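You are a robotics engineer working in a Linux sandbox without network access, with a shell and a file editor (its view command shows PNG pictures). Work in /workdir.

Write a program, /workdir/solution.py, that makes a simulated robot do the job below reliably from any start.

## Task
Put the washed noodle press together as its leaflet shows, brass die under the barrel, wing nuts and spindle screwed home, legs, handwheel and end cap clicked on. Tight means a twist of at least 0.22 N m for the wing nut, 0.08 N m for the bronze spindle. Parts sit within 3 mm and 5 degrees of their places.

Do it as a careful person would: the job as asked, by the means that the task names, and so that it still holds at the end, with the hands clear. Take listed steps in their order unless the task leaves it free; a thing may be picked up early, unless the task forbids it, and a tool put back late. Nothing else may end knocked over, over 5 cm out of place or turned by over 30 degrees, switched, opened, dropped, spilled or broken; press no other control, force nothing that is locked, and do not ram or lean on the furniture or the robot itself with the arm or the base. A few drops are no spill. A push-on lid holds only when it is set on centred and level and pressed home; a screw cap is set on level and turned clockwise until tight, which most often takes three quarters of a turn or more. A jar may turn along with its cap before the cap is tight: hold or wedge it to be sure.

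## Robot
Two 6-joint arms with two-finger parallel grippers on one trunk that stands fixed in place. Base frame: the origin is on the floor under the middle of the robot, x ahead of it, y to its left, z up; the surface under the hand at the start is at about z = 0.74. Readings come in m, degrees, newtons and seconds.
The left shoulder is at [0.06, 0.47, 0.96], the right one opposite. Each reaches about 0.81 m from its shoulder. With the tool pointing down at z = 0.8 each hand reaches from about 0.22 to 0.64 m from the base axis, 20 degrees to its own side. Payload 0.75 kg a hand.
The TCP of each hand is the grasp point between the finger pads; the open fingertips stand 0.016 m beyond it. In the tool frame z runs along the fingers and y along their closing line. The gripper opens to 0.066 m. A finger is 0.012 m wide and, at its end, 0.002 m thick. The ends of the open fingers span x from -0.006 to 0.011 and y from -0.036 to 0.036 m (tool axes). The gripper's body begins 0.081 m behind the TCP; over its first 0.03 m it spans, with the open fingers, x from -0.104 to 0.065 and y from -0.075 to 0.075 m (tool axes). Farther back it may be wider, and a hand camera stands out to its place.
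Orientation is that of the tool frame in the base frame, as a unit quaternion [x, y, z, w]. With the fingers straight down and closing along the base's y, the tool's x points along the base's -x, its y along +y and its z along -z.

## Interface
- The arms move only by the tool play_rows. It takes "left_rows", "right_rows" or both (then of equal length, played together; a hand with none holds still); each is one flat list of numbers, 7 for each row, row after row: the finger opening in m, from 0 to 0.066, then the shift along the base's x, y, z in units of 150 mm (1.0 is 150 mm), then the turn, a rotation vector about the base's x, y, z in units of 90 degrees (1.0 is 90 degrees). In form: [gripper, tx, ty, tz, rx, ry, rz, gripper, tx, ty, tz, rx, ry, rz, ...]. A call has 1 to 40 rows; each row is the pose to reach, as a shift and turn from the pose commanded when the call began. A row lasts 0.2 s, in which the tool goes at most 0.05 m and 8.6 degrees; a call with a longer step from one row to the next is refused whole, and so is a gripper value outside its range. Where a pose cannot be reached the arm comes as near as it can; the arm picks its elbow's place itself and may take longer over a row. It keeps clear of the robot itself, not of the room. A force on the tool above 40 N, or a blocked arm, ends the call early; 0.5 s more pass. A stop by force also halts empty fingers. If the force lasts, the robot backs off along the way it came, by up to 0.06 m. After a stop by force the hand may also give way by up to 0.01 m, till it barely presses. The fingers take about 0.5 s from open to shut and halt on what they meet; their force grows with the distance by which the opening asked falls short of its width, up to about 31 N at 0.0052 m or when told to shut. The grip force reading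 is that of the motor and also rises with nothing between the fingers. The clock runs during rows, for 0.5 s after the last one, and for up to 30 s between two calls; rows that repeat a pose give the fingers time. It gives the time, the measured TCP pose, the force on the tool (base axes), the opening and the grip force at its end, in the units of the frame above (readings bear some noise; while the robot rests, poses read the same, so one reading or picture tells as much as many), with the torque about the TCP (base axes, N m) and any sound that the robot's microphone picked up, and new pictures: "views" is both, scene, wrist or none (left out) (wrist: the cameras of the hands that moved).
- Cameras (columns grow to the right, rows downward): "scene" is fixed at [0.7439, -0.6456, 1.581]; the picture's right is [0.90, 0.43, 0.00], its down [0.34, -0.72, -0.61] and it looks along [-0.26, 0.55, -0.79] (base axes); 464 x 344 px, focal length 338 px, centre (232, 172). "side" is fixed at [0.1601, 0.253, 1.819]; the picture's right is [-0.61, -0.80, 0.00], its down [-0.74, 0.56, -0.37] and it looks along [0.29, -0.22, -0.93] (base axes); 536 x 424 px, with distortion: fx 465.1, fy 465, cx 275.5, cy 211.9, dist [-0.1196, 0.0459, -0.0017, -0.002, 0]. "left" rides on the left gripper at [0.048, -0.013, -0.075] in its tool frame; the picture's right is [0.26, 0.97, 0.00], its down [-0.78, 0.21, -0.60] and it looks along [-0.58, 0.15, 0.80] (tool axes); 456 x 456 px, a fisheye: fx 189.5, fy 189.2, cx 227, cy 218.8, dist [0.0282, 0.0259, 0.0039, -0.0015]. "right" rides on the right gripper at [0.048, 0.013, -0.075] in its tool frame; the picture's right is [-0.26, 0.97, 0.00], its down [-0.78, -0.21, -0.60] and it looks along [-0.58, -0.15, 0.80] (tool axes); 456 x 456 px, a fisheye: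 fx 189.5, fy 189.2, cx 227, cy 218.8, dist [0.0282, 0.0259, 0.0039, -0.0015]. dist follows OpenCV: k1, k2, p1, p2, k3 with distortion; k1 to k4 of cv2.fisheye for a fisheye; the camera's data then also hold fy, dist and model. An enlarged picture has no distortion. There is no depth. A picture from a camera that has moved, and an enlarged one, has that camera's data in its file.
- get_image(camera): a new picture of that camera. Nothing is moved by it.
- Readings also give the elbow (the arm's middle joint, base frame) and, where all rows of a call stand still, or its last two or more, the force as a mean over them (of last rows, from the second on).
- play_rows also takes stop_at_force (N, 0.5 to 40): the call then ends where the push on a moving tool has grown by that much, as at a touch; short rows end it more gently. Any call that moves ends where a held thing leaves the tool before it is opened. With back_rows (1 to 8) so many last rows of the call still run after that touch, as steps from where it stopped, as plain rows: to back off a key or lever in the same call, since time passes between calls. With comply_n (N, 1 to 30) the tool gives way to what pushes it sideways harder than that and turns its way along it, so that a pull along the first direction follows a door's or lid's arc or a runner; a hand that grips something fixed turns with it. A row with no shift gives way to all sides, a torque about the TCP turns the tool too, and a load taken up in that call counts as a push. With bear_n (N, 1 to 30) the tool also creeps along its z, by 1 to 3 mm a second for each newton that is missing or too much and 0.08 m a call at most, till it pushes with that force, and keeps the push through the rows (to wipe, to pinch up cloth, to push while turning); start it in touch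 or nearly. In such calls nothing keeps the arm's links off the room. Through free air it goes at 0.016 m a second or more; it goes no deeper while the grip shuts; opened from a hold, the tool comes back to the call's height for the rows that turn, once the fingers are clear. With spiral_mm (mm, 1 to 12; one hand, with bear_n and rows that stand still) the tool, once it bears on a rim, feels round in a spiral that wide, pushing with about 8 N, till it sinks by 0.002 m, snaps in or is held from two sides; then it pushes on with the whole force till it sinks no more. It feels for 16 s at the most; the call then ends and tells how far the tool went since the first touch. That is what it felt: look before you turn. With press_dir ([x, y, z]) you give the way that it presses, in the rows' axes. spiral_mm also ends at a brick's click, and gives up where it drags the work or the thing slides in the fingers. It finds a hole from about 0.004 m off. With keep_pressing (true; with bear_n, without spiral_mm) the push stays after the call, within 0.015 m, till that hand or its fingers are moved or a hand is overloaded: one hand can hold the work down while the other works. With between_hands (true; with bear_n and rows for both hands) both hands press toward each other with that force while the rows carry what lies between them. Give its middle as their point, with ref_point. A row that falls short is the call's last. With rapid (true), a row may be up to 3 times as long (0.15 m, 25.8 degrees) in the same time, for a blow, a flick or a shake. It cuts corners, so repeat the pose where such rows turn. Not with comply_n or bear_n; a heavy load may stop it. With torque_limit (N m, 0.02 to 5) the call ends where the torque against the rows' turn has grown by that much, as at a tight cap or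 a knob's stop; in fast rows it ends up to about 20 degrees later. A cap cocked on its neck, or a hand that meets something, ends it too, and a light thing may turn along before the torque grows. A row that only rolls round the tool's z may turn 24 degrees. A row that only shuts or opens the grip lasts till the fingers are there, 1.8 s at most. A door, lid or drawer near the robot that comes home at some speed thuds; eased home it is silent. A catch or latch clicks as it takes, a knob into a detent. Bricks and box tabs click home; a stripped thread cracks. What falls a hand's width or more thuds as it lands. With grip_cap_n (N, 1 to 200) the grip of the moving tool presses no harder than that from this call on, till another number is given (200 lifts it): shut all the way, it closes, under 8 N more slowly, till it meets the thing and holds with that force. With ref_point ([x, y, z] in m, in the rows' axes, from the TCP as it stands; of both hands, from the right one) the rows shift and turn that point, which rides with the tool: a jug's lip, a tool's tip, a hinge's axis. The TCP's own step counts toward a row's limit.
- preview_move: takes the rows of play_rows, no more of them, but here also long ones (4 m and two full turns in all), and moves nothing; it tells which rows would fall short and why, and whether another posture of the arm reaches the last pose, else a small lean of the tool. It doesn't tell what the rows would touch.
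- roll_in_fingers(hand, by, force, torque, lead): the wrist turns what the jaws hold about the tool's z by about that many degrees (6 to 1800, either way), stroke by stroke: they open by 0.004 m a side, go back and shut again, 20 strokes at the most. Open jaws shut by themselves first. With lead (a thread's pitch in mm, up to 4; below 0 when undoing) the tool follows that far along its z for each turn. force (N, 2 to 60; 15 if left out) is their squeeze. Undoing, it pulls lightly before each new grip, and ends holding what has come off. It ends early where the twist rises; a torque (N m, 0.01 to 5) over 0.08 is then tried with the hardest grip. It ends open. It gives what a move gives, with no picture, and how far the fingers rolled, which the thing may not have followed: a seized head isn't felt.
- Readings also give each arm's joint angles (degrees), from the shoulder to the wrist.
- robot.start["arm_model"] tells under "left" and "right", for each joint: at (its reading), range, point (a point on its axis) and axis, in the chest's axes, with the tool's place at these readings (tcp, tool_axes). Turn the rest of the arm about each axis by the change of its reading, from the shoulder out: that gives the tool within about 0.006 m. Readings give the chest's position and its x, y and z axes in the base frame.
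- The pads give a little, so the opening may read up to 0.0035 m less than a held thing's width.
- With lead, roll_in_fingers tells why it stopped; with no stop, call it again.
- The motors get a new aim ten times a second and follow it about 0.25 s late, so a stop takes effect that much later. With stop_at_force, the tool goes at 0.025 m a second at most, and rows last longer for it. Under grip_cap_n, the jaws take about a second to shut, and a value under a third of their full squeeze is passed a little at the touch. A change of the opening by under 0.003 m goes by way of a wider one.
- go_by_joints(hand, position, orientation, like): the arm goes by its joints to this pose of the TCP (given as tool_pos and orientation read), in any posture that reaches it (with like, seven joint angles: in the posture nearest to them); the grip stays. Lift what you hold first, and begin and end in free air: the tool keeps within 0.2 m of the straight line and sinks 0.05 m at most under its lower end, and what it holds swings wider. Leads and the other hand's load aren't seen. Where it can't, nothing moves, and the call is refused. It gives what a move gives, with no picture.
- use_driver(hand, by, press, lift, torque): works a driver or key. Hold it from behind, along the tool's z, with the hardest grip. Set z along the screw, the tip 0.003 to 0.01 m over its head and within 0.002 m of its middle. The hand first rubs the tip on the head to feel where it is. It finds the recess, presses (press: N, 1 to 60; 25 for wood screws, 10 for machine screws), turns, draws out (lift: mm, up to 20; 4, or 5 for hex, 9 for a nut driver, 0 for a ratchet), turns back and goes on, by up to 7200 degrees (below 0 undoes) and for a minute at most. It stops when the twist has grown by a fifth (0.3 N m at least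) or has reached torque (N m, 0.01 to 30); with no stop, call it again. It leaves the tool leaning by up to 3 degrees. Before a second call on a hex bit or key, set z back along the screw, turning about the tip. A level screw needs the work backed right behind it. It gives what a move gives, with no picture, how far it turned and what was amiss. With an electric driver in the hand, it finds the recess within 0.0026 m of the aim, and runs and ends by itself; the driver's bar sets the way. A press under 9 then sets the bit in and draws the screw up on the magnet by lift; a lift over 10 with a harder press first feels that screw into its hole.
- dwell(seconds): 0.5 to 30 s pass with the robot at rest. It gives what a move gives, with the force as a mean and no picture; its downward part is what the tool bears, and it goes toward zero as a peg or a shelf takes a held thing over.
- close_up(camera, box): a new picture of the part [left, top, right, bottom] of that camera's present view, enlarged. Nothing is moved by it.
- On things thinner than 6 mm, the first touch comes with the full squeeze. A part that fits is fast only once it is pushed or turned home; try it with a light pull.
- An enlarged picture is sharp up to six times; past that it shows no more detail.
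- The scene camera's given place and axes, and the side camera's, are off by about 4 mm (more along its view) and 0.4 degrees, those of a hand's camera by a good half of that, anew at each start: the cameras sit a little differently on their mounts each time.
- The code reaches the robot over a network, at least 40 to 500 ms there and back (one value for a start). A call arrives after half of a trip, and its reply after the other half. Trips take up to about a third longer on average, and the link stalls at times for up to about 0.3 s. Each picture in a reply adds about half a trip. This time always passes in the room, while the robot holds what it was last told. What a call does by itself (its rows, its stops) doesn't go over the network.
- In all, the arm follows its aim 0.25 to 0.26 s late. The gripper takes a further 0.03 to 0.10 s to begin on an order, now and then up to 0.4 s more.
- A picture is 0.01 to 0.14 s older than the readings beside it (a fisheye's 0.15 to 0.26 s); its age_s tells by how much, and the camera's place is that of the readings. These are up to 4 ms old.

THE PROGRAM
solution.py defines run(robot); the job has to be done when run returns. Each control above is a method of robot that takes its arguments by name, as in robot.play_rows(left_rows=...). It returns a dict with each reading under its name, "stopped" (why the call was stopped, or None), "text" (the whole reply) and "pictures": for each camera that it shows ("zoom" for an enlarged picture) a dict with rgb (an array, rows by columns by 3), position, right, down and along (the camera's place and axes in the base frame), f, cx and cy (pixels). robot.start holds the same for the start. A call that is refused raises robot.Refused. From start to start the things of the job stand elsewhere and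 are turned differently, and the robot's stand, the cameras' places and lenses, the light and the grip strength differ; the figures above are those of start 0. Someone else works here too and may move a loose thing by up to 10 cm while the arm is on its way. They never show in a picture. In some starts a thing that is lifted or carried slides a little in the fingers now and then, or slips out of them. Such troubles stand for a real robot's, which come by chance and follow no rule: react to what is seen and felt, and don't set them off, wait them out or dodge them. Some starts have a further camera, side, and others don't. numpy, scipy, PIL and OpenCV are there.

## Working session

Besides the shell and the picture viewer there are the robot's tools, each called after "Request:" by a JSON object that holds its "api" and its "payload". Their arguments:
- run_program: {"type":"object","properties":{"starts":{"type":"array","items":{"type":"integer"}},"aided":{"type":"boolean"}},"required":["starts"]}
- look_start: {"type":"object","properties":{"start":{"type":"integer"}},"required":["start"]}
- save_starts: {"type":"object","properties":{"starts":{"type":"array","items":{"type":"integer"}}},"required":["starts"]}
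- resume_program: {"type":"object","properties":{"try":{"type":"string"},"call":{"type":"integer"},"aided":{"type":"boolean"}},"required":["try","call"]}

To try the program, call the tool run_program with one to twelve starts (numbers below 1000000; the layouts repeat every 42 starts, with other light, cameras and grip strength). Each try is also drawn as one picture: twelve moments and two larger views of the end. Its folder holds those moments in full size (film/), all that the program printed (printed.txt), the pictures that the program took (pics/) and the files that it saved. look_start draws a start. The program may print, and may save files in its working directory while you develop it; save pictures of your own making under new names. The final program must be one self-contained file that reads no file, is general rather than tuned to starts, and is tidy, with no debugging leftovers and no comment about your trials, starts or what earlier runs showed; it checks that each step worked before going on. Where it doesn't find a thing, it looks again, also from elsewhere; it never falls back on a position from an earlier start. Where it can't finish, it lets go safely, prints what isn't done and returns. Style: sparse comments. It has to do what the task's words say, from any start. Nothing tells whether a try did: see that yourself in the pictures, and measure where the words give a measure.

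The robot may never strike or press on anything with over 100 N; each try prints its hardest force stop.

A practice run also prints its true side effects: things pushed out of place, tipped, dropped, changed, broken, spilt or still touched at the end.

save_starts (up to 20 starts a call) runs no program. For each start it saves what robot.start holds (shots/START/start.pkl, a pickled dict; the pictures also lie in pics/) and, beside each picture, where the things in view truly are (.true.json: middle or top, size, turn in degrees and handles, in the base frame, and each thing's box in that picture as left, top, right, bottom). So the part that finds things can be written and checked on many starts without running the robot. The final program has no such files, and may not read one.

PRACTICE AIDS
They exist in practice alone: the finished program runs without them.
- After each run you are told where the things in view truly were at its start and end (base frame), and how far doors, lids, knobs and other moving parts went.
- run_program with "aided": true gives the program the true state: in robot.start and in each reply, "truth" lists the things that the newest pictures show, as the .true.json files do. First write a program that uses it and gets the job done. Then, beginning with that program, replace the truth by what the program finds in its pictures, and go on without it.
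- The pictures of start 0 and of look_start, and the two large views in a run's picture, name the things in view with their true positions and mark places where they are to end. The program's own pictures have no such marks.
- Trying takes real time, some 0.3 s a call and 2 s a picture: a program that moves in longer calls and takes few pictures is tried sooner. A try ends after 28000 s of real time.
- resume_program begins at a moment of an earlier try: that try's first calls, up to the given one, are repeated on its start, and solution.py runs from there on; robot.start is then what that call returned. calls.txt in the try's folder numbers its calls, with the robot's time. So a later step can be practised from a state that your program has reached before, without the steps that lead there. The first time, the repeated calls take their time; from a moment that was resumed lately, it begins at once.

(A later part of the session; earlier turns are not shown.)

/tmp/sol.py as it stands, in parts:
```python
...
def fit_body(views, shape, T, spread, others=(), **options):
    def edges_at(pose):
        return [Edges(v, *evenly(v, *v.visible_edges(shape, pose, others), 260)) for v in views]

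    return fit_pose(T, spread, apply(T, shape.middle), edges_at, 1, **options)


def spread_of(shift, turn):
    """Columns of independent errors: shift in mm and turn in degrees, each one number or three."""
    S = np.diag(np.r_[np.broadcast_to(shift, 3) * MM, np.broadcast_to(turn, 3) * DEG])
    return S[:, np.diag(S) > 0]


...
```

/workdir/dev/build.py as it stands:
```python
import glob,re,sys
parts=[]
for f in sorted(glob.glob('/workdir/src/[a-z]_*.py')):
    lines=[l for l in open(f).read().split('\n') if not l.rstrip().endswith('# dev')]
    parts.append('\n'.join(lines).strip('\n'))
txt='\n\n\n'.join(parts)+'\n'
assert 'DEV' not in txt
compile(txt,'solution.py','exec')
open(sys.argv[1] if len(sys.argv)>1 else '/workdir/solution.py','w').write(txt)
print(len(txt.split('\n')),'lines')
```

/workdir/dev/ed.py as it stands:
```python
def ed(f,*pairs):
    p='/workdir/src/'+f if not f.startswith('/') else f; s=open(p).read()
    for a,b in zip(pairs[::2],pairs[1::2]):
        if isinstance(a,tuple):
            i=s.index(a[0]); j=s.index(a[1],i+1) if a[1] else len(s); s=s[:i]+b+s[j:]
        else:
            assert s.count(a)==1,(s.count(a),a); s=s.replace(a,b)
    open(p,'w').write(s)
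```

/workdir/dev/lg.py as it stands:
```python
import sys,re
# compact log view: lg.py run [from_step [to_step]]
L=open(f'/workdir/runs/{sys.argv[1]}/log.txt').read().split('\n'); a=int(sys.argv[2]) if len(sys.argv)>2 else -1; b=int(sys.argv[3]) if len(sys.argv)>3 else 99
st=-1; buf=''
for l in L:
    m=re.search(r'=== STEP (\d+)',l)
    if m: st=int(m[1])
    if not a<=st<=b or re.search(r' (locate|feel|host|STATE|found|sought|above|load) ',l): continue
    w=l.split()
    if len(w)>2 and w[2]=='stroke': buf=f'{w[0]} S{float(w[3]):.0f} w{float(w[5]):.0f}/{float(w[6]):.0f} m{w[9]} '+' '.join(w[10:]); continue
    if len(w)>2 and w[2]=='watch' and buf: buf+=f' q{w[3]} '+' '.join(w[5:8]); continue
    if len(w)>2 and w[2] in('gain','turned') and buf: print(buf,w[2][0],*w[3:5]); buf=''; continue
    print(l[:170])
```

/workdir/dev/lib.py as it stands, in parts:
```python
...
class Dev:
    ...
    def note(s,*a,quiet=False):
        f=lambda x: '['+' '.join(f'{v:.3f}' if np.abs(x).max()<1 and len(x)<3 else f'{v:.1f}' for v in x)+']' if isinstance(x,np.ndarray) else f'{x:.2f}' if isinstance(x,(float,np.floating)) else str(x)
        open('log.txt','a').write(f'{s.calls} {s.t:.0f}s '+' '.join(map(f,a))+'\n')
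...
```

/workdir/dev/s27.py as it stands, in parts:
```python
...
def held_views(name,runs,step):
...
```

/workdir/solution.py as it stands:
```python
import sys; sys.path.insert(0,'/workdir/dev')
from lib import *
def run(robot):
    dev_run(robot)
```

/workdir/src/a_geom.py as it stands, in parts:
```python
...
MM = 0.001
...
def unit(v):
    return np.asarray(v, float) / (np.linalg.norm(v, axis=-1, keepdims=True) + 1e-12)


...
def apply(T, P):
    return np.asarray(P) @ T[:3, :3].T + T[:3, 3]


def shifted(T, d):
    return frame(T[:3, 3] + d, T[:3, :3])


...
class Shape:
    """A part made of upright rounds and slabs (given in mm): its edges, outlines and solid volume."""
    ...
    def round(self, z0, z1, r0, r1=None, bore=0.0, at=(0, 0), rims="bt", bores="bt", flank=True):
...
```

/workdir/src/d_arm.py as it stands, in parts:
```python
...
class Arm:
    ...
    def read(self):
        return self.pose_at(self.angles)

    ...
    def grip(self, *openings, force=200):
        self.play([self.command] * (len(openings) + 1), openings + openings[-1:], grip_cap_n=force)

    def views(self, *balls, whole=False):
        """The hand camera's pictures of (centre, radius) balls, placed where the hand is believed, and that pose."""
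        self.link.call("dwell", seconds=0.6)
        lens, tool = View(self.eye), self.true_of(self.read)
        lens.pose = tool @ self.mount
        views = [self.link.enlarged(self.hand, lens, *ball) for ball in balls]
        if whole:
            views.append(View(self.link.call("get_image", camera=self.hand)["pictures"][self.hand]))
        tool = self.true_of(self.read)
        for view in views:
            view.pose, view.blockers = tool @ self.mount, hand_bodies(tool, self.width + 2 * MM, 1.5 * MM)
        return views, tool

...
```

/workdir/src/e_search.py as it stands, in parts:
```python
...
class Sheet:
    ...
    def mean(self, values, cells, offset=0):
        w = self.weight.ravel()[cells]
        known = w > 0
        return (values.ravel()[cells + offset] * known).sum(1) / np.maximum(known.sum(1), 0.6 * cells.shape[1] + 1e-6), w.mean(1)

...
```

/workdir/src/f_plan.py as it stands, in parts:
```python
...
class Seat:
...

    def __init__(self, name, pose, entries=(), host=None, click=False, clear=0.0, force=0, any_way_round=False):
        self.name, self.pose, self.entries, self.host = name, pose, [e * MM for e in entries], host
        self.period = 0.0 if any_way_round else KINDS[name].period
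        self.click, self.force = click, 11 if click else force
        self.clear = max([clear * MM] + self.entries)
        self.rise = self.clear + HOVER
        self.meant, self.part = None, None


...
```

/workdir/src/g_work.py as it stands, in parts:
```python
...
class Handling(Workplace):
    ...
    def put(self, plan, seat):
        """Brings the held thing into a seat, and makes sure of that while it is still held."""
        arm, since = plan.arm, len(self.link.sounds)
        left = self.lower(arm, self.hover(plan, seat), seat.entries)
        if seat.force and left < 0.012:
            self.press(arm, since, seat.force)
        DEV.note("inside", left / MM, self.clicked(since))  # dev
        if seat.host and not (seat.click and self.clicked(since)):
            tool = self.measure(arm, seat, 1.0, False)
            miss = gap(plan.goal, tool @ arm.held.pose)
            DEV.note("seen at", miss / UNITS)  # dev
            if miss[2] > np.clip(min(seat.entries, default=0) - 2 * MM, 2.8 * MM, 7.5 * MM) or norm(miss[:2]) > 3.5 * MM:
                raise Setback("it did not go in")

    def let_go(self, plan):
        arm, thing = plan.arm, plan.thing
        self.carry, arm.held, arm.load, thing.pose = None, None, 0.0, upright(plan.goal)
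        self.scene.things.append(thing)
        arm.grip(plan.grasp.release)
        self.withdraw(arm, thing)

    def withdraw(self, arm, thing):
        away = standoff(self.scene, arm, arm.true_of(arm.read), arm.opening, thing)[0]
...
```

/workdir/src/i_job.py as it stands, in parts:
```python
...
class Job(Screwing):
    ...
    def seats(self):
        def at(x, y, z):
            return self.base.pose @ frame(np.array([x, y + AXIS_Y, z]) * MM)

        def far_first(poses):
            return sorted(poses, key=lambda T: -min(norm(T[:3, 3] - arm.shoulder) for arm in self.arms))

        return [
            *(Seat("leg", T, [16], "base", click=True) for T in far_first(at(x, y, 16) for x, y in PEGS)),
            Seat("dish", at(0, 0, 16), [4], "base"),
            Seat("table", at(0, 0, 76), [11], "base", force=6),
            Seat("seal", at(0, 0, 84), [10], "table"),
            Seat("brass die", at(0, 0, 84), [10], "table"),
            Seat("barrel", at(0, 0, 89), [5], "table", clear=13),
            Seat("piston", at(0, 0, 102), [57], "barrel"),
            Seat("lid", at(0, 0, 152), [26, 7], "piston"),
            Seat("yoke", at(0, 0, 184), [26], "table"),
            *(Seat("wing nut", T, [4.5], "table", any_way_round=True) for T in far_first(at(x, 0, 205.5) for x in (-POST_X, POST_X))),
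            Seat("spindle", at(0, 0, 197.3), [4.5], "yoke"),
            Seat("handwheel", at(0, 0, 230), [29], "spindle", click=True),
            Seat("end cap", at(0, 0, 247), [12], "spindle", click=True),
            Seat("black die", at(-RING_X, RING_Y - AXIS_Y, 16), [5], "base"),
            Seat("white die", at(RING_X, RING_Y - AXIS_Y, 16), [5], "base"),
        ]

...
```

```bash
cd /workdir; sed -n 60,200p src/a_geom.py; cat > dev/s28.py <<'E'
from s27 import *
runs=sorted(os.path.basename(d) for d in glob.glob('/workdir/runs/03[4-6]_start*'))
it=held_views('spindle',runs,14); print(len(it))
base=lambda: Shape().round(0, 34, 5.85).round(34, 48, 14.8)
cands={'old':SHAPES['spindle'],
 'ch36':base().round(48,75.5,4.95).round(75.5,77,4.95,3.6,rims='t'),
 'ch36b':base().round(48,75.5,4.95,rims='b').round(75.5,77,4.95,3.6,rims='t'),
 'ch30':base().round(48,75,4.95,rims='b').round(75,77,4.95,3.0,rims='t'),
 'ch78':base().round(48,76,4.95,rims='b').round(76,78,4.95,3.0,rims='t'),
}
for name,sh in cands.items():
    Q=[];S=[];D=[]
    for run,n,v,T in it[::2]:
        ray=unit(apply(T,sh.middle)-v.eye); res=[]
        for d in(-3,0,3):
            f=fit_body([v],sh,shifted(T,ray*d*MM),spread_of([1.5,.6,1.5],[.75,2,.75]),most=50); res.append((f.quality,(apply(f.pose,sh.middle)-apply(T,sh.middle))@ray/MM))
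        res=np.array(res); Q.append(res[:,0].max()); S.append(np.ptp(res[:,1])); D.append(res[1,1])
    print(name,np.mean(Q).round(3),'ptp',np.mean(S).round(2),np.max(S).round(2),'depth',np.mean(D).round(2),np.std(D).round(2))
E
cd dev; timeout 550 python3 s28.py
```

```text
def inv(T):
    return frame(-T[:3, :3].T @ T[:3, 3], T[:3, :3].T)


def apply(T, P):
    return np.asarray(P) @ T[:3, :3].T + T[:3, 3]


def shifted(T, d):
    return frame(T[:3, 3] + d, T[:3, :3])


def nudged(T, x, pivot=None):
    """T shifted by x[:3] and turned by x[3:] about pivot, all in the outer frame."""
    pivot = T[:3, 3] if pivot is None else pivot
    R = rot(x[3:])
    return frame(pivot + R @ (T[:3, 3] - pivot) + x[:3], R @ T[:3, :3])


def gap(A, B):
    """The shift and turn that take A to B."""
    return np.r_[B[:3, 3] - A[:3, 3], rotvec(B[:3, :3] @ A[:3, :3].T)]


def yaw_of(T):
    return float(np.arctan2(T[1, 0], T[0, 0]))


def lean_of(T):
    return float(np.arccos(np.clip(T[2, 2], -1, 1)))


def spin(T, angle):
    return T @ flat(0, 0, 0, angle)


def skews(P):
    S = np.zeros(P.shape[:-1] + (3, 3))
    S[..., 0, 1], S[..., 0, 2], S[..., 1, 2] = -P[..., 2], P[..., 1], -P[..., 0]
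    return S - np.swapaxes(S, -1, -2)


# ---------------------------------------------------------------- shapes

class Shape:
    """A part made of upright rounds and slabs (given in mm): its edges, outlines and solid volume."""

    def __init__(self):
        self.points, self.tangents = np.zeros((0, 3)), np.zeros((0, 3))
        self.flanks, self.rods = np.zeros((0, 5)), np.zeros((0, 11))
        self.solids = []
        self.low, self.high = np.full(3, 1.0), np.full(3, -1.0)

    def _add(self, P, T):
        self.points = np.vstack([self.points, P * MM])
        self.tangents = np.vstack([self.tangents, T])

    def _solid(self, at, z0, z1, half, boxy, holes):
        at, half = np.array(at) * MM, np.array(half) * MM
        self.solids.append((at, z0 * MM, z1 * MM, half, boxy, np.array(holes, float).reshape(-1, 3) * MM))
        self.low = np.minimum(self.low, [*(at - half), z0 * MM])
        self.high = np.maximum(self.high, [*(at + half), z1 * MM])

    def arc(self, z, r, at=(0, 0), start=0.0, sweep=2 * np.pi, count=None):
        count = count or max(4, int(sweep / np.pi * (8 + 0.9 * r)))
        a = start + sweep * (np.arange(count) + 0.5) / count
        c, s = np.cos(a), np.sin(a)
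        self._add(np.c_[at[0] + r * c, at[1] + r * s, 0 * a + z], np.c_[-s, c, 0 * a])
        return self

    def line(self, a, b, count=None):
        a, b = np.array(a, float), np.array(b, float)
        count = count or max(3, int(norm(b - a) / 5))
        self._add(a + np.outer((np.arange(count) + 0.5) / count, b - a), np.tile(unit(b - a), (count, 1)))
        return self

    def round(self, z0, z1, r0, r1=None, bore=0.0, at=(0, 0), rims="bt", bores="bt", flank=True):
        r1 = r0 if r1 is None else r1
        for key, z, r in (("b", z0, r0), ("t", z1, r1)):
            if key in rims:
                self.arc(z, r, at)
            if bore and key in bores:
                self.arc(z, bore, at)
        if flank:
            count = 1 + int(np.sqrt(z1 - z0) * 2)
            u = (np.arange(count) + 0.5) / count
            rows = np.c_[0 * u + at[0], 0 * u + at[1], z0 + u * (z1 - z0), r0 + u * (r1 - r0)] * MM
            self.flanks = np.vstack([self.flanks, np.c_[rows, 0 * u + (r1 - r0) / (z1 - z0)]])
        self._solid(at, z0, z1, [min(r0, r1)] * 2, False, [(*at, bore)] if bore else [])
        return self

    def slab(self, z0, z1, hx, hy, corner=0.0, holes=(), at=(0, 0), rims="bt", spacing=5):
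        corners = [(at[0] + sx * (hx - corner), at[1] + sy * (hy - corner)) for sx, sy in ((1, 1), (-1, 1), (-1, -1), (1, -1))]
        for key, z in (("b", z0), ("t", z1)):
            if key not in rims:
                continue
            for k, (x, y) in enumerate(corners):
                (u, v), out = corners[k - 1], corner * np.array([np.cos(k * np.pi / 2), np.sin(k * np.pi / 2), 0])
                self.line(out + (u, v, z), out + (x, y, z), max(3, int(np.hypot(x - u, y - v) / spacing)))
                if corner > 3:
                    self.arc(z, corner, (x, y), k * np.pi / 2, np.pi / 2, int(2 + 2.5 * corner / spacing))
            for x, y, r in holes:
                self.arc(z, r, (x, y))
        if corner > 10:
            for xy in corners:
                self.round(z0, z1, corner, at=xy, rims="")
                self.solids[-1] = self.solids[-1][:-1] + (np.array(holes) * MM,)
            self._solid(at, z0, z1, (hx, hy - corner), True, holes)
            hx -= corner
        self._solid(at, z0, z1, (hx, hy), True, holes)
        return self

    def paddle(self, x0, x1, z0, z1, hy, r):
        """An upright plate along x with rounded edges."""
        corners = np.array([(x0 + r, 0, z0 + r), (x1 - r, 0, z0 + r), (x1 - r, 0, z1 - r), (x0 + r, 0, z1 - r)])
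        for a, b in zip(corners, np.roll(corners, -1, 0)):
            along = unit(b - a)
            rows = [[*(a + u * (b - a)) * MM, *along, along[2], 0, -along[0], r * MM, (hy - r) * MM] for u in np.linspace(0, 1, 10)]
            self.rods = np.vstack([self.rods, rows])
        return self.slab(z0 + 0.3 * r, z1 - 0.3 * r, (x1 - x0) / 2 - 0.3 * r, hy - 0.3 * r, at=((x0 + x1) / 2, 0), rims="")

    @property
    def middle(self):
        return (self.low + self.high) / 2

    @property
    def radius(self):
        return norm(self.high - self.low) / 2

    def hull(self):
        """Points spread over the surface."""
        P = np.vstack([self.edges(eye)[0] for eye in ([1, 0, 0], [0, 1, 0])])
        return P[np.unique(np.rint(P / 0.007), axis=0, return_index=True)[1]]

    def edges(self, eye):
        """Points and tangents of all edges and outlines for a viewer at eye."""
        x, y, z, r, slope = self.flanks.T
        dx, dy = eye[0] - x, eye[1] - y
78
old 0.811 ptp 1.26 3.6 depth 0.63 0.8
ch36 0.803 ptp 1.28 3.56 depth 0.58 0.85
ch36b 0.813 ptp 1.43 3.89 depth 0.93 1.0
ch30 0.814 ptp 1.58 4.06 depth 0.73 1.04
ch78 0.814 ptp 1.33 3.91 depth 1.38 0.89
```

```bash
cd /workdir; PYTHONPATH=dev python3 - <<'E'
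from ed import ed
ed('f_plan.py','force=0, any_way_round=False):','force=0, any_way_round=False, slack=1.0):',
 'self.click, self.force = click, 11 if click else force','self.click, self.force, self.slack = click, 11 if click else force, slack')
ed('g_work.py','miss = gap(plan.goal, tool @ arm.held.pose)\n            DEV.note("seen at", miss / UNITS)  # dev\n','miss = gap(plan.goal, tool @ arm.held.pose) / seat.slack\n            DEV.note("seen at", miss * seat.slack / UNITS)  # dev\n',
 '''        arm.grip(plan.grasp.release)
        self.withdraw(arm, thing)

    def withdraw''','''        arm.release(plan.grasp.release)
        self.withdraw(arm, thing)

    def withdraw''')
ed('d_arm.py','''    def views(self''','''    def release(self, opening):
        """Opens the fingers; a stop by force halts them, so they are then told again."""
        for _ in range(2):
            with contextlib.suppress(Stopped):
                return self.grip(opening)
        return self.grip(opening)

    def views(self''')
ed('i_job.py','[4.5], "yoke"),','[4.5], "yoke", force=6, slack=0.52),')
E
grep -n "arm.grip(" src/*.py; python3 dev/lg.py 036_start5 | grep -n -B8 -A25 "TROUBLE" | cut -c1-170 | head -90
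```

```text
src/g_work.py:294:            arm.grip(min(grasp.opening, grasp.width + 5 * MM), 0.0, force=grasp.force)
src/g_work.py:298:                arm.grip(grasp.opening)
src/g_work.py:315:            arm.grip(plan.grasp.opening)
src/g_work.py:547:                arm.grip(min(arm.width + 0.014, OPEN))
src/h_screw.py:130:            arm.grip(0.0, force=squeeze)
src/h_screw.py:138:        arm.grip(screw.opening)
118-294 531s width 42.40 33.50
119-302 551s hover [-0.6 0.0 -19.8 -0.3 -0.1 0.3] -1.86
120-306 554s hover [-0.9 -0.6 -19.4 0.1 0.1 -0.3] -1.90
121-308 559s lowered 4.00 [-0.6 -0.4 1.5 -0.1 0.4 0.3]
122-309 560s lowered -1.50 [-0.3 -0.5 1.6 -0.1 0.3 0.3]
123-309 560s inside 1.60 False
124-312 561s seen at [-0.3 0.1 1.1 0.3 0.2 0.4]
125-313 563s   >> stopped in row 1 (left hand): the force on the tool passed its limit at 40 N (the readings are from after the stop); the commanded pose is now the measu
126:314 564s TROUBLE Stopped('the left arm was stopped (stopped in row 1 (left hand): the force on the tool pas play<grip<let_go<set_down
127-316 568s PLAN brass die left 14.37 seat tilt 55.00 [0.536 0.075] [0.536 0.075]
128-319 572s sight brass die 0.72 58 [-0.3 -0.9 0.2 -0.7 0.0 -0.0]
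129-322 576s sight brass die 0.64 37 [-0.1 0.4 0.2 -0.3 -0.1 -0.0]
130-323 577s at grasp [1.0 -0.3 -0.3 0.1 -0.0 0.1]
131-324 579s width 50.50 32.30
132:326 582s TROUBLE Setback('the fingers missed it') reach_for<take<advance<complete
133-338 600s inspect brass die 0.75 67 [0.2 0.2 -1.2 -0.6 -0.0 -0.0]
134-338 600s PLAN brass die left 14.54 seat tilt 60.00 [0.535 0.075] [0.536 0.075]
135-341 611s sight brass die 0.68 49 [-0.1 -0.3 -0.1 -0.1 0.0 -0.0]
136-344 615s sight brass die 0.69 33 [-0.2 -0.5 0.2 0.0 -0.1 -0.0]
137-345 616s at grasp [0.4 -0.9 1.5 -0.1 0.1 0.3]
138-346 618s width 42.50 33.50
139-353 626s hover [0.5 -0.7 -23.3 0.8 -0.2 0.4] -2.38
140-357 630s hover [2.4 -1.1 -14.5 0.1 -0.7 0.2] -2.38
141-361 634s hover [-0.2 0.8 -18.6 -0.1 0.1 0.1] -2.35
142-363 638s lowered 4.00 [-1.0 -0.4 4.7 -0.4 0.1 -0.1]
143-364 639s lowered -1.50 [0.0 -0.1 0.4 -0.2 -0.1 0.1]
144-364 639s inside 0.42 False
145-367 640s seen at [0.4 -0.3 1.2 1.0 0.1 0.1]
146-372 646s inspect brass die 0.67 42 [0.1 -1.5 0.1 -2.0 -0.3 -0.0]
147-372 646s === STEP 8 barrel
148-372 646s PLAN barrel left 7.36 seat tilt 30.00 [0.403 0.258] [0.536 0.075]
149-375 654s sight barrel 0.73 105 [-0.6 -2.5 -2.7 1.0 0.1 -0.0]
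150-378 659s sight barrel 0.66 177 [0.5 0.5 1.7 0.4 -0.3 0.0]
151-379 661s at grasp [0.3 0.2 0.2 -0.0 -0.1 -0.2]
152-380 662s width 58.10 32.70
153-388 679s hover [-1.5 -1.4 -20.5 -0.6 -1.1 0.0] -2.36
154-392 682s hover [-0.5 0.4 -24.1 -0.0 -0.0 0.2] -2.44
155-396 689s lowered -1.00 [1.4 -2.2 5.4 -0.8 -0.7 0.1]
156-397 691s seek 1.20 [0.4 0.2 -0.5 -0.3 0.2 -0.2] [15.4, -15.4, -3.3]
157-398 693s seek 1.59 [-1.8 1.0 -4.3 0.3 0.2 -0.1] [1.9, -0.2, 3.2]
```

```bash
cd /workdir; PYTHONPATH=dev python3 - <<'E'
from ed import ed
ed('g_work.py','                arm.grip(grasp.opening)\n','                arm.release(grasp.opening)\n','arm.grip(plan.grasp.opening)','arm.release(plan.grasp.opening)')
ed('h_screw.py','arm.grip(screw.opening)','arm.release(screw.opening)')
E
sed -n 1,58p src/a_geom.py; sed -n 200,270p src/a_geom.py; cat src/c_vision.py
```

```text
"""Assembles the noodle press.

Every part has a small geometric model. Its edges are fitted to the pictures to find the part, to learn where the
soft arms truly are, and to line up what a hand holds with its place. The base is fixed near the end of the arms'
reach, so grasps are planned with a leaning tool and checked for room.
"""
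import contextlib
import copy
import functools
import heapq
import itertools
import re

import cv2
import numpy as np
from scipy.spatial.transform import Rotation

cv2.setNumThreads(1)

MM = 0.001
DEG = np.pi / 180
BENCH = 0.74
PIXEL_MIDDLE = 0.5
HANDS = ("left", "right")
UP = np.array([0.0, 0.0, 1.0])


# ---------------------------------------------------------------- frames

def norm(v):
    return float(np.linalg.norm(v))


def unit(v):
    return np.asarray(v, float) / (np.linalg.norm(v, axis=-1, keepdims=True) + 1e-12)


def wrap(a, period=2 * np.pi):
    return (a + period / 2) % period - period / 2


def rot(v):
    return cv2.Rodrigues(np.asarray(v, float))[0]


def rotvec(R):
    return Rotation.from_matrix(R).as_rotvec()


def frame(t=(0, 0, 0), R=None):
    T = np.eye(4)
    T[:3, 3] = t
    if R is not None:
        T[:3, :3] = R
    return T


def flat(x, y, z, yaw=0.0):
        dx, dy = eye[0] - x, eye[1] - y
        half = np.arccos(np.clip((r + slope * (eye[2] - z)) / (np.hypot(dx, dy) + 1e-9), -1, 1))
        P, T = [self.points], [self.tangents]
        centre, along, out, rounding, spacing = np.split(self.rods, [3, 6, 9, 10], 1)
        across = unit(np.cross(along, eye - centre))
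        for side in (-1, 1):
            outer = side * (across * out).sum(1) > -0.15
            P.append((centre + side * (rounding * across + spacing * np.sign(across) * [0, 1, 0]))[outer])
            T.append(along[outer])
            a = np.arctan2(dy, dx) + side * half
            P.append(np.c_[x + r * np.cos(a), y + r * np.sin(a), z])
            T.append(unit(np.c_[slope * np.cos(a), slope * np.sin(a), 0 * a + 1]))
        return np.vstack(P), np.vstack(T)

    def hides(self, P, eye, grow):
        """Which points the shape, grown by that much, hides from eye."""
        hidden = np.zeros(len(P), bool)
        D = eye - P
        D = np.where(np.abs(D) < 1e-9, 1e-9, D)
        flat_sq = D[:, 0] ** 2 + D[:, 1] ** 2

        def through_circle(x, y, r):
            ox, oy = P[:, 0] - x, P[:, 1] - y
            b = (ox * D[:, 0] + oy * D[:, 1]) / flat_sq
            disc = b * b - (ox * ox + oy * oy - r * r) / flat_sq
            root = np.where(disc > 0, np.sqrt(np.abs(disc)), -9.0)
            return -b - root, -b + root

        def through_band(axis, lo, hi):
            a, b = (lo - P[:, axis]) / D[:, axis], (hi - P[:, axis]) / D[:, axis]
            return np.minimum(a, b), np.maximum(a, b)

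        for at, z0, z1, half, boxy, holes in self.solids:
            spans = [through_band(2, z0 - grow, z1 + grow)]
            if boxy:
                spans += [through_band(k, at[k] - half[k] - grow, at[k] + half[k] + grow) for k in (0, 1)]
            else:
                spans.append(through_circle(*at, half[0] + grow))
            enter = np.maximum(np.max([s[0] for s in spans], 0), 0)
            leave = np.minimum(np.min([s[1] for s in spans], 0), 1)
            hit = leave > enter
            if hit.any():
                for x, y, r in holes:
                    a, b = through_circle(x, y, r - grow)
                    hit &= ~((a <= enter) & (b >= leave))
                hidden |= hit
        return hidden

    def distance(self, P):
        """Distance of points from the solid volume, below zero inside."""
        best = np.full(len(P), 1.0)
        for at, z0, z1, half, boxy, holes in self.solids:
            d = P[:, :2] - at
            if boxy:
                d = np.abs(d) - half
                side = np.hypot(*np.maximum(d, 0).T) + np.minimum(d.max(1), 0)
            else:
                side = np.hypot(*d.T) - half[0]
            for x, y, r in holes:
                side = np.maximum(side, r - np.hypot(P[:, 0] - x, P[:, 1] - y))
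            tall = np.maximum(z0 - P[:, 2], P[:, 2] - z1)
            outside = np.hypot(np.maximum(side, 0), np.maximum(tall, 0))
            best = np.minimum(best, outside + np.minimum(np.maximum(side, tall), 0))
        return best


# ---------------------------------------------------------------- pictures and edge fitting

class View:
    """A picture with its lens and the best known pose of its camera."""

    def __init__(self, picture):
        self.rgb = np.ascontiguousarray(picture["rgb"])
        self.size = np.array(self.rgb.shape[1::-1])
        self.focal = np.array([picture["f"], picture.get("fy", picture["f"])], float)
        self.centre = np.array([picture["cx"], picture["cy"]], float) - PIXEL_MIDDLE
        self.model, self.dist = picture.get("model"), picture.get("dist")
        axes = np.array([picture["right"], picture["down"], picture["along"]], float).T
        self.given = frame(picture["position"], Rotation.from_matrix(axes).as_matrix())
        self.pose = self.given.copy()
        self.blockers = []
        self._slopes = None

    @property
    def eye(self):
        return self.pose[:3, 3]

    def lens(self, Q):
        z = Q[..., 2:]
        if self.model == "fisheye":
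            r = np.linalg.norm(Q[..., :2], axis=-1, keepdims=True) + 1e-12
            t = np.arctan2(r, z)
            k, s = self.dist, t * t
            uv = Q[..., :2] * (t * (1 + s * (k[0] + s * (k[1] + s * (k[2] + s * k[3])))) / r)
        else:
            uv = Q[..., :2] / np.maximum(z, 1e-4)
            if self.model == "radial":
                k1, k2, p1, p2, k3 = self.dist
                u, v = np.clip(uv[..., 0], -1.3, 1.3), np.clip(uv[..., 1], -1.3, 1.3)
                s = u * u + v * v
                g = 1 + s * (k1 + s * (k2 + s * k3))
                uv = np.stack([u * g + 2 * p1 * u * v + p2 * (s + 2 * u * u), v * g + p1 * (s + 2 * v * v) + 2 * p2 * u * v], -1)
        return uv * self.focal + self.centre

    def project(self, P):
        return self.lens((np.asarray(P) - self.eye) @ self.pose[:3, :3])

    def inside(self, uv, margin=3):
        ok = np.all((uv > margin) & (uv < self.size - 1 - margin), -1)
        if self.model == "fisheye":
            ok &= np.linalg.norm(uv - self.centre, axis=-1) < 0.47 * self.size[0] - margin
        return ok

    @property
    def slopes(self):
        if self._slopes is None:
            image = cv2.GaussianBlur(np.sqrt(self.rgb.astype(np.float32) + 20) * 20, (0, 0), 0.8)
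            self._slopes = [cv2.Sobel(image, cv2.CV_32F, 1 - k, k, ksize=3, scale=1 / 8) for k in (0, 1)]
        return self._slopes

    def strength(self, uv, normal):
        """Colour change across the normal at pixels uv (N, K, 2), damped where the change runs another way."""
        uv = uv.astype(np.float32)
        gx, gy = (cv2.remap(g, uv, None, cv2.INTER_LINEAR) for g in self.slopes)
        nx, ny = (normal[:, k, None, None].astype(np.float32) for k in (0, 1))
        across, along = ((gx * nx + gy * ny) ** 2).mean(-1), ((gy * nx - gx * ny) ** 2).mean(-1)
        return np.sqrt(across) * (across / (across + along + 0.05)) ** 2

    def colours(self, P):
        uv = self.project(P).astype(np.float32)
        return cv2.remap(self.rgb, uv.reshape(1, -1, 2), None, cv2.INTER_LINEAR)[0].astype(float)

    def hidden(self, P, others):
        """Which points lie behind the given (shape, pose, margin) bodies or behind the robot."""
        hidden = np.zeros(len(P), bool)
        ray = self.eye - P
        length_sq = (ray ** 2).sum(1) + 1e-12
        for shape, T, grow in list(others) + self.blockers:
            to = apply(T, shape.middle) - P
            near = to - ray * np.clip((to * ray).sum(1) / length_sq, 0, 1)[:, None]
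            test = np.nonzero(~hidden & ((near ** 2).sum(1) < (shape.radius + grow) ** 2))[0]
            if len(test):
                back = inv(T)
                hidden[test] = shape.hides(apply(back, P[test]), apply(back, self.eye), grow)
        return hidden

    def visible_edges(self, shape, T, others=()):
        P, D = shape.edges(apply(inv(T), self.eye))
        P, D = apply(T, P), D @ T[:3, :3].T
        keep = self.inside(self.project(P))
        P, D = P[keep], D[keep]
        keep = ~self.hidden(P, [(shape, T, -0.12 * MM), *others])
        return P[keep], D[keep]


class Edges:
    """Model edge points of one view, with the picture's edges found along their normals."""

    PEAKS = 6

    def __init__(self, view, P, D):
        self.view, self.P = view, P
        self.uv = view.project(P)
        jac = np.stack([view.project(P + e * 1e-5) - self.uv for e in np.eye(3)], -1) / 1e-5
        self.tangent = unit(np.einsum("nij,nj->ni", jac, D))
        self.normal = self.tangent[:, ::-1] * [1, -1]
        self.pull = np.einsum("ni,nij->nj", self.normal, jac)

    def jacobian(self, pivot):
        return np.c_[self.pull, np.cross(self.P - pivot, self.pull)]

    def search(self, reach):
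        steps = np.arange(-reach - 1, reach + 2.0)
        line = self.uv[:, None] + steps[None, :, None] * self.normal[:, None]
        g = sum(self.view.strength(line + k * self.tangent[:, None], self.normal) for k in (-1.5, 0, 1.5)) / 3
        a, b, c = g[:, :-2], g[:, 1:-1], g[:, 2:]
        peak = (b >= a) & (b > c) & self.view.inside(line[:, 1:-1], 1)
        worth = np.where(peak, b * b / (b * b + 2.0 ** 2) * (0.6 + 0.4 * b / (b + 10)), 0)
        where = steps[1:-1] + 0.5 * (a - c) / np.minimum(a - 2 * b + c, -1e-6) * peak
        order = np.argsort(-worth, 1)[:, :self.PEAKS + reach // 4]
        return np.take_along_axis(where, order, 1), np.take_along_axis(worth, order, 1)


def solve_edges(J, where, worth, start, reach, rng):
    """The change x, in units of its prior's spread, that lays the model edges (moving by J x) on found ones."""
    size = J.shape[1]
    per_point = min(1.0, 120 / len(J))

    def merit(x, width):
        miss = (where - (J @ x)[:, None]) / width
        return (worth * np.exp(-0.5 * miss * miss)).max(1).sum() * per_point - 0.25 * np.sum((x + start) ** 2)

    def settle(x, widths):
        for width in widths:
            w = worth * np.exp(-0.5 * ((where - (J @ x)[:, None]) / width) ** 2)
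            total = w.sum(1)
            aim = (w * where).sum(1) / (total + 1e-9)
            weight = total / (total + 0.15) * worth.max(1) * per_point / max(width, 1.0) ** 2
            H = (J.T * weight) @ J + np.eye(size)
            x = np.linalg.solve(H, J.T @ (weight * aim) - start)
        return x, H

    seeds = [np.zeros(size)]
    if reach > 6:
        cells = np.arange(-reach - 2, reach + 3)
        rows = np.arange(len(J))[::max(1, len(J) // 200)]
        cloud = rng.normal(size=(1200, size)) * rng.uniform(0.2, 1.4, (1200, 1)) - start
        for width in np.geomspace(reach / 6, 1.3, 4):
            table = (worth[rows, None] * np.exp(-0.5 * ((where[rows, None] - cells[:, None]) / width) ** 2)).max(2)
            table = (table - 0.7 * table.mean(1, keepdims=True)).astype(np.float32)
            index = np.clip(np.rint(cloud @ J[rows].T).astype(int) + reach + 2, 0, len(cells) - 1)
            score = table[np.arange(len(rows)), index].mean(1) * 120 - 0.25 * ((cloud + start) ** 2).sum(1)
            best = cloud[np.argsort(-score)[:24]]
            step = np.linalg.cholesky(np.linalg.inv(J[rows].T @ J[rows] / len(rows) / width ** 2 + 4 * np.eye(size)))
            jitter = rng.normal(size=(600, size)) @ step.T * rng.uniform(0.1, 0.9, (600, 1))
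            cloud = np.vstack([best, np.repeat(best, 25, 0) + jitter])
        seeds += list(best[:12:3])
    tries = [settle(x, (2.0, 1.5, 1.2, 1.0, 0.8, 0.8)) for x in seeds]
    x, H = max(tries, key=lambda t: merit(t[0], 0.9))
    miss = np.abs(where - (J @ x)[:, None])
    return x, H, float((worth * (miss < 1.3)).max(1).mean())


class Fit:
    """A fitted pose, its covariance as shift and turn about pivot, and how well the edges agreed."""

    def __init__(self, pose, cov=None, pivot=None, quality=0.0, count=0):
        self.pose, self.cov, self.pivot, self.quality, self.count = pose, cov, pivot, quality, count


def fit_pose(T, spread, pivot, edges_at, sign, rounds=3, most=40):
    """Refines T within spread (6 x n) about pivot; edges_at(T) gives the Edges that move with it, or against it."""
    rng = np.random.default_rng(1)
    x, fit = np.zeros(spread.shape[1]), Fit(T)
    for k in range(rounds):
        groups = [e for e in edges_at(fit.pose) if len(e.P)]
        if sum(len(e.P) for e in groups) < 12:
            return Fit(T)
        J = sign * np.vstack([e.jacobian(pivot + spread[:3] @ x) for e in groups]) @ spread
        reach = int(np.clip(2.5 * np.percentile(np.linalg.norm(J, axis=1), 80), 4, most))
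        reach = min(reach, (most, 9, 4)[min(k, 2)])
        found = [e.search(reach) for e in groups]
        step, H, quality = solve_edges(J, np.vstack([f[0] for f in found]), np.vstack([f[1] for f in found]), x, reach, rng)
        x = x + step
        fit = Fit(nudged(T, spread @ x, pivot), spread @ np.linalg.inv(H) @ spread.T, pivot, quality, len(J))
    return fit


def thinned(P, D, most):
    keep = np.linspace(0, len(P) - 1, most).astype(int) if len(P) > most else slice(None)
    return P[keep], D[keep]


def fit_body(views, shape, T, spread, others=(), **options):
    def edges_at(pose):
        return [Edges(v, *evenly(v, *v.visible_edges(shape, pose, others), 260)) for v in views]

    return fit_pose(T, spread, apply(T, shape.middle), edges_at, 1, **options)


def spread_of(shift, turn):
    """Columns of independent errors: shift in mm and turn in degrees, each one number or three."""
    S = np.diag(np.r_[np.broadcast_to(shift, 3) * MM, np.broadcast_to(turn, 3) * DEG])
    return S[:, np.diag(S) > 0]


def fit_camera(views, bodies, T, spread, extra=(), **options):
    """Refines the pose T that the views' cameras ride on, from the edges of known (shape, pose) bodies."""
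    mounts = [inv(T) @ v.pose for v in views]
    riders = [[(s, inv(T) @ pose, grow) for s, pose, grow in v.blockers] for v in views]

    def carry(pose):
        for v, mount, rider in zip(views, mounts, riders):
            v.pose, v.blockers = pose @ mount, [(s, pose @ local, grow) for s, local, grow in rider]

    def edges_at(pose):
        carry(pose)
        groups = []
        for v in views:
            seen = [v.visible_edges(s, at, [(o, p, -0.12 * MM) for o, p in bodies if p is not at] + list(extra)) for s, at in bodies]
            groups.append(Edges(v, *evenly(v, np.vstack([p for p, _ in seen]), np.vstack([d for _, d in seen]), 500)))
        return groups

    fit = fit_pose(T, spread, T[:3, 3], edges_at, -1, **options)
    carry(fit.pose)
    return fit


def evenly(view, P, D, most):
    """Edge points thinned so that none crowd in the picture."""
    if len(P):
        cell = np.floor(view.project(P) / 4).astype(int)
        keep = np.sort(np.unique(cell[:, 0] * 4096 + cell[:, 1], return_index=True)[1])
        P, D = P[keep], D[keep]
    return thinned(P, D, most)
```

```bash
cd /workdir; cat src/e_search.py; python3 dev/build.py; python3 -m pyflakes solution.py 2>&1 | head
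```

```text
# ---------------------------------------------------------------- finding the parts

# Brightness, red against green and blue against green, as logarithms relative to the bench:
# the dull and the glossy look of each paint, and the spread about them.
PAINTS = {
    "white": ((0.15, 0.22, -0.14), (0.6, 0.25, -0.15), (0.3, 0.12, 0.11)),
    "grey": ((-0.1, 0.17, -0.1), (0.45, 0.24, -0.14), (0.35, 0.1, 0.09)),
    "black": ((-1.3, 0.18, -0.06), (-0.5, 0.2, -0.08), (0.4, 0.14, 0.11)),
    "brass": ((-0.4, 0.38, -0.95), (0.1, 0.28, -0.55), (0.45, 0.17, 0.22)),
    "bronze": ((-0.9, 0.5, -0.55), (0.1, 0.45, -0.65), (0.5, 0.22, 0.3)),
    "orange": ((-0.25, 0.65, -0.6), (0.05, 0.45, -0.47), (0.4, 0.18, 0.16)),
    "green": ((-0.55, -0.22, -0.31), (-0.1, 0.02, -0.16), (0.35, 0.12, 0.08)),
    "blue": ((-0.3, -0.36, 0.36), (0.05, -0.06, 0.14), (0.3, 0.15, 0.09)),
    "red": ((-0.8, 1.5, -0.27), (0.0, 0.58, -0.11), (0.5, 0.25, 0.16)),
    "mirror": ((-0.6, -0.07, 0.05), (-0.1, 0.15, -0.07), (0.4, 0.15, 0.11)),
    "bench": ((-0.6, -0.06, 0.05), (0.2, 0.09, -0.05), (0.2, 0.1, 0.075)),
    "steel": ((-1.0, 0.15, -0.05), (0.4, 0.2, -0.11), (0.4, 0.12, 0.1)),
}


class Kind:
    """A sort of part: its shape, paint, how many there are, after what turn it looks the same, and its weight."""

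    def __init__(self, name, shape, paint, count=1, period=0.0, rests=0.0, weight=0.3):
        self.name, self.shape, self.paint, self.count, self.weight = name, SHAPES[shape], paint, count, weight
        self.period, self.rests = period * DEG, BENCH + rests
        low, high = self.shape.low, self.shape.high
        P = np.random.default_rng(0).uniform(low - [0.012, 0.012, 0], high + [0.012, 0.012, 0], (9000, 3))
        d = self.shape.distance(P)
        self.inner, self.outer = P[d < max(d.min() / 2, -2 * MM)][:40], P[(d > 4 * MM) & (d < 10 * MM)][:160]
        self.size = float(max(high[:2]))
        self.large = self.size > 0.06
        self.faintest = 0.3 if paint == "steel" else 0.42


KINDS = {k.name: k for k in (
    Kind("base", "base", "green", period=360), Kind("table", "table", "grey", period=180, weight=7.4),
    Kind("yoke", "yoke", "green", period=180, weight=2.1), Kind("handwheel", "wheel", "red"), Kind("dish", "dish", "white"),
    Kind("seal", "seal", "orange", rests=0.01), Kind("lid", "lid", "blue"), Kind("barrel", "barrel", "mirror", weight=2.4),
    Kind("piston", "piston", "white"), Kind("brass die", "die", "brass", weight=2), Kind("black die", "die", "black"),
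    Kind("white die", "die", "white"), Kind("spindle", "spindle", "bronze", weight=1.2), Kind("holder", "holder", "white", period=90),
    Kind("leg", "leg", "mirror", 4, weight=1.7), Kind("end cap", "cap", "black"), Kind("wing nut", "nut", "steel", 2, period=180))}

WORK_AREA = np.array([[0.27, -0.45], [0.75, 0.53]])


def grid(xs, ys, z):
    return np.stack(np.broadcast_arrays(xs[:, None], ys[None], z), -1)


def bench_colour(view):
    P = grid(np.arange(*WORK_AREA[:, 0], 0.006), np.arange(*WORK_AREA[:, 1], 0.006), BENCH).reshape(-1, 3)
    P = P[view.inside(view.project(P))]
    c = view.colours(P) if len(P) else np.zeros((0, 3))
    c = c[(c[:, 2] > 1.12 * c[:, 0] + 4) & (c[:, 2] > 0.9 * c[:, 1])]
    return np.median(c, 0).astype(np.float32) if len(c) > 20 else None


def tones_of(rgb, bench):
    f = np.log((rgb.astype(np.float32) + 12) / (bench + 12))
    return np.stack([f.mean(-1), f[..., 0] - f[..., 1], f[..., 2] - f[..., 1]], -1)


def paint_match(tones, paint):
    dull, glossy, spread = np.array(PAINTS[paint], np.float32)
    d, run = (tones - dull) / spread, (glossy - dull) / spread
    d -= np.clip(d @ run / (run @ run), 0, 1)[..., None] * run
    return np.exp(-0.5 * np.minimum(np.einsum("...i,...i", d, d), 6) ** 2)


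class Sheet:
    """What one camera sees, laid flat on the bench at a pixel to the millimetre."""

    CORNER, SIZE, WAYS = np.array([0.16, -0.58]), (720, 1240), 8

    def __init__(self, views):
        self.eye = views[0].eye.copy()
        self.weight = np.zeros(self.SIZE, np.float32)
        self.tones = np.zeros(self.SIZE + (3,), np.float16)
        self.lines = np.zeros((self.WAYS,) + self.SIZE, np.int8)
        self.painted = None
        for view in views:
            self.add(view)
        self.bands = np.array([cv2.blur(cv2.dilate(line.astype(np.int16), np.ones((7, 7))), (5, 5)) for line in self.lines], np.int8)

    @classmethod
    def places(cls):
        return grid(*(cls.CORNER[k] + np.arange(cls.SIZE[k]) * MM for k in (0, 1)), 0.0)

    def add(self, view):
        P = grid(*(self.CORNER[k] + (np.arange(0, self.SIZE[k], 4) + 1.5) * MM for k in (0, 1)), BENCH)
        uv = view.project(P)
        seen, bench = view.inside(uv), bench_colour(view)
        seen[seen] = ~view.hidden(P[seen], [])
        if seen.sum() < 50 or bench is None:
            return
        du, dv = np.gradient(uv, axis=(0, 1))
        sharp = np.sqrt(np.abs(du[..., 0] * dv[..., 1] - du[..., 1] * dv[..., 0])) / 4
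        rows, cols = np.nonzero(seen)
        part = np.s_[rows.min():rows.max() + 1, cols.min():cols.max() + 1]
        area = tuple(slice(s.start * 4, s.stop * 4) for s in part)

        def fine(a):
            return cv2.resize(a[part].astype(np.float32), None, fx=4, fy=4)

        weight = fine(np.minimum(sharp, 1 + sharp / 20)) * (fine(seen) > 0.99)
        rgb = cv2.remap(view.rgb, fine(uv), None, cv2.INTER_LINEAR, borderMode=cv2.BORDER_REPLICATE)
        tones = tones_of(rgb, bench)
        image = cv2.GaussianBlur(tones * np.float32([1, 0.6, 0.6]), (0, 0), 0.7)
        gx, gy = (cv2.Sobel(image, cv2.CV_32F, k, 1 - k, ksize=3, scale=1 / 8) for k in (0, 1))
        xx, xy, yy = ((a * b).sum(-1) for a, b in ((gx, gx), (gx, gy), (gy, gy)))
        total = xx + yy + 1e-9
        level = total / (total + (0.04 * np.clip(weight, 0.4, 1)) ** 2)
        better = weight > self.weight[area]
        for k in range(self.WAYS):
            c, s = np.cos(k * np.pi / self.WAYS), np.sin(k * np.pi / self.WAYS)
            line = (level * ((c * c * yy - 2 * c * s * xy + s * s * xx) / total) ** 4).astype(np.float32)
            line = cv2.dilate(line, np.ones((2, 2))) - cv2.GaussianBlur(line, (0, 0), 5)
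            self.lines[k][area][better] = (line[better] * 120).astype(np.int8)
        self.tones[area][better], self.weight[area][better] = tones[better], weight[better]

    def cast(self, P):
        """Where points fall on the sheet, and how far that moves when they do."""
        gain = (self.eye[2] - BENCH) / np.maximum(self.eye[2] - P[..., 2:], 0.01)
        return (self.eye[:2] + (P[..., :2] - self.eye[:2]) * gain - self.CORNER) / MM, gain / MM

    def cover(self, shape, T):
        """Takes what a known thing hides out of the search."""
        a = np.arange(24) * np.pi / 12
        for at, z0, z1, half, boxy, _ in shape.solids:
            ring = np.c_[np.cos(a), np.sin(a)]
            ring = at + (np.sign(ring + 1e-6) if boxy else ring) * (half + 2.5 * MM)
            P = apply(T, np.vstack([np.c_[ring, 0 * a + z] for z in (z0, z1 + 2 * MM)]))
            cv2.fillConvexPoly(self.weight, cv2.convexHull(np.clip(self.cast(P)[0][:, ::-1], -4e3, 4e3).astype(np.int32)), 0)

    def paint(self, paint):
        if self.painted is None or self.painted[0] != paint:
            half = paint_match(self.tones[::2, ::2].astype(np.float32), paint)
            self.painted = paint, cv2.resize(half, None, fx=2, fy=2)
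        return self.painted[1]

    def cells(self, P, moves):
        at, gain = self.cast(P)
        at = (at.astype(np.float32) + 0.5 + gain.astype(np.float32) * moves[:, None].astype(np.float32)).astype(np.int32)
        return np.clip(at[..., 0], 0, self.SIZE[0] - 1) * self.SIZE[1] + np.clip(at[..., 1], 0, self.SIZE[1] - 1)

    def mean(self, values, cells, offset=0):
        w = self.weight.ravel()[cells]
        known = w > 0
        return (values.ravel()[cells + offset] * known).sum(1) / np.maximum(known.sum(1), 0.6 * cells.shape[1] + 1e-6), w.mean(1)

    def score(self, kind, T, moves, rough=False):
        """How well the part at T, moved by each of moves, agrees with the sheet; and how well that is seen."""
        shape, paint, eye = kind.shape, self.paint(kind.paint), apply(inv(T), self.eye)
        inner, weight = self.mean(paint, self.cells(apply(T, kind.inner), moves))
        beside = ~shape.hides(kind.outer + 0.3 * unit(kind.outer - eye), eye, 3 * MM)
        outer = self.mean(paint, self.cells(apply(T, kind.outer[beside][:30]), moves))[0] if beside.any() else 0
        P, D = thinned(*shape.edges(eye), 150)
        keep = ~shape.hides(P, eye, -0.12 * MM)
        P, D = thinned(apply(T, P[keep]), D[keep] @ T[:3, :3].T, 90 if kind.large else 60)
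        run = self.cast(P + D * MM)[0] - self.cast(P)[0]
        way = np.rint(np.arctan2(run[:, 1], run[:, 0]) * self.WAYS / np.pi).astype(int) % self.WAYS
        edges = self.mean(self.bands if rough else self.lines, self.cells(P, moves), way * self.weight.size)[0] / 120
        return edges + 0.5 * inner - (0.35 * outer if kind.paint != "mirror" else 0), weight


def weighed(scores, weights):
    """The cameras' common verdict; glare in one of them does not outvote a clear view."""
    scores, weights = np.array(scores), np.array(weights) ** 2
    mean = (scores * weights).sum(0) / np.maximum(weights.sum(0), 0.1)
    return np.maximum(mean, (scores * (weights > 0.2)).max(0) - 0.1)


def scan(sheets, kind, area):
    """The places in the area where the part might stand, best first."""
    large = kind.large
    step = 5 * MM if large else 2 * MM
    xs, ys = (np.arange(*area[:, k], step) for k in (0, 1))
    places = grid(xs, ys, 0.0)[..., :2]
    turns = np.arange(0, min(kind.period, np.pi), (6 if large else 30) * DEG) if kind.period else [0.0]
    scores, weights = np.zeros((2, len(sheets), len(turns), len(xs), len(ys)), np.float32)
    for n, sheet in enumerate(sheets):
        span = int(max((0.35 if large else 0.22) * (sheet.eye[2] - BENCH), 0.05) / step)
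        for i, j in itertools.product(range(0, len(xs), span), range(0, len(ys), span)):
            tile = places[i:i + span, j:j + span]
            centre = tile.mean((0, 1))
            moves = (tile - centre).reshape(-1, 2)
            cells = sheet.cells(apply(flat(*centre, kind.rests), kind.inner[:10] * [0.3 if large else 1, 0.3 if large else 1, 1]), moves)
            match, weight = sheet.mean(sheet.paint(kind.paint), cells)
            weights[n, :, i:i + span, j:j + span] = weight.reshape(tile.shape[:2])
            rows, cols = np.nonzero(match.reshape(tile.shape[:2]) > 0.25)
            for k, turn in enumerate(turns if len(rows) else []):
                moves = tile[rows, cols] - centre
                scores[n, k, i + rows, j + cols] = sheet.score(kind, flat(*centre, kind.rests, turn), moves, large)[0]
        for k in range(0 if large else len(turns)):
            scores[n, k] = cv2.dilate(scores[n, k], np.ones((3, 3)))
    total = weighed(scores, weights)
    best, found = cv2.GaussianBlur(total.max(0), (3, 3), 0.6), []
    for _ in range(kind.count + (2 if large else 3)):
        i, j = np.unravel_index(best.argmax(), best.shape)
        if best[i, j] > 0.12:
            found.append(flat(*places[i, j], kind.rests, turns[total[:, i, j].argmax()]))
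        best[np.linalg.norm(places - places[i, j], axis=-1) < max(0.012, 0.3 * kind.size)] = 0
    return found


def sharpen(sheets, kind, T):
    """The best pose near T, and its score."""
    large = kind.large
    steps = np.arange(-8, 8.1, 1.33) if large else np.arange(-5, 5.1)
    moves = grid(steps * MM, steps * MM, 0.0)[..., :2].reshape(-1, 2)
    turns = np.arange(-6, 6.1, 1.5) if large else np.arange(-24, 25, 8) if kind.period else np.zeros(1)
    scores, weights, poses = [], [], []
    for sheet in sheets:
        tries = [sheet.score(kind, spin(T, turn * DEG), moves) for turn in turns]
        k, n = np.unravel_index(np.argmax([score for score, _ in tries]), (len(turns), len(moves)))
        scores.append(tries[k][0][n])
        weights.append(tries[k][1][n])
        poses.append([*moves[n], turns[k] * DEG])
    x, y, turn = np.average(poses, 0, np.array(weights) ** 2 * np.maximum(scores, 0.01) ** 4 + 1e-12)
    return float(weighed(scores, weights)), spin(shifted(T, [x, y, 0]), turn)


def search(sheets, kind, area=WORK_AREA):
    """Scores and poses of the likeliest places of the part, best first."""
    starts = scan(sheets, kind, area)
    if kind.period > np.pi:
        starts = [spin(T, k * np.pi) for T in starts[:3] for k in range(2)]
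    return sorted((sharpen(sheets, kind, T) for T in starts), key=lambda found: -found[0])
2724 lines
python3.13: No module named pyflakes
```

```bash
cd /workdir; cat > dev/unused.py <<'E'
import ast,re,collections
txt=open('/workdir/solution.py').read(); tree=ast.parse(txt)
words=collections.Counter(re.findall(r'[A-Za-z_]\w*',re.sub(r'""".*?"""|#[^\n]*','',txt,flags=re.S)))
print('once:',sorted(w for w in {n.name for n in ast.walk(tree) if isinstance(n,(ast.FunctionDef,ast.ClassDef))}|{n.id for n in ast.walk(tree) if isinstance(n,ast.Name) and isinstance(n.ctx,ast.Store)} if words[w]==1))
st={n.attr for n in ast.walk(tree) if isinstance(n,ast.Attribute) and isinstance(n.ctx,ast.Store)}; ld={n.attr for n in ast.walk(tree) if isinstance(n,ast.Attribute) and isinstance(n.ctx,ast.Load)}
print('attrs never read:',st-ld)
for f in ast.walk(tree):
    if isinstance(f,ast.FunctionDef):
        s={n.id for n in ast.walk(f) if isinstance(n,ast.Name) and isinstance(n.ctx,ast.Store)}|{a.arg for a in f.args.args}; l={n.id for n in ast.walk(f) if isinstance(n,ast.Name) and isinstance(n.ctx,ast.Load)}
        if s-l-{'_','self'}: print(f.name,s-l-{'_','self'})
print('long',[ (i+1,len(l)) for i,l in enumerate(txt.split('\n')) if len(l)>160])
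E
python3 dev/unused.py; sed -i 's/"\\n\\n\\n"/&/' dev/build.py; grep -c "" solution.py; python3 - <<'E'
import re
t=open('/workdir/solution.py').read(); print(len(re.findall(r'\n{4,}',t)))
E
```

```text
once: ['twist']
attrs never read: {'pivot'}
drag {'aim'}
long [(1488, 169)]
2723
0
```

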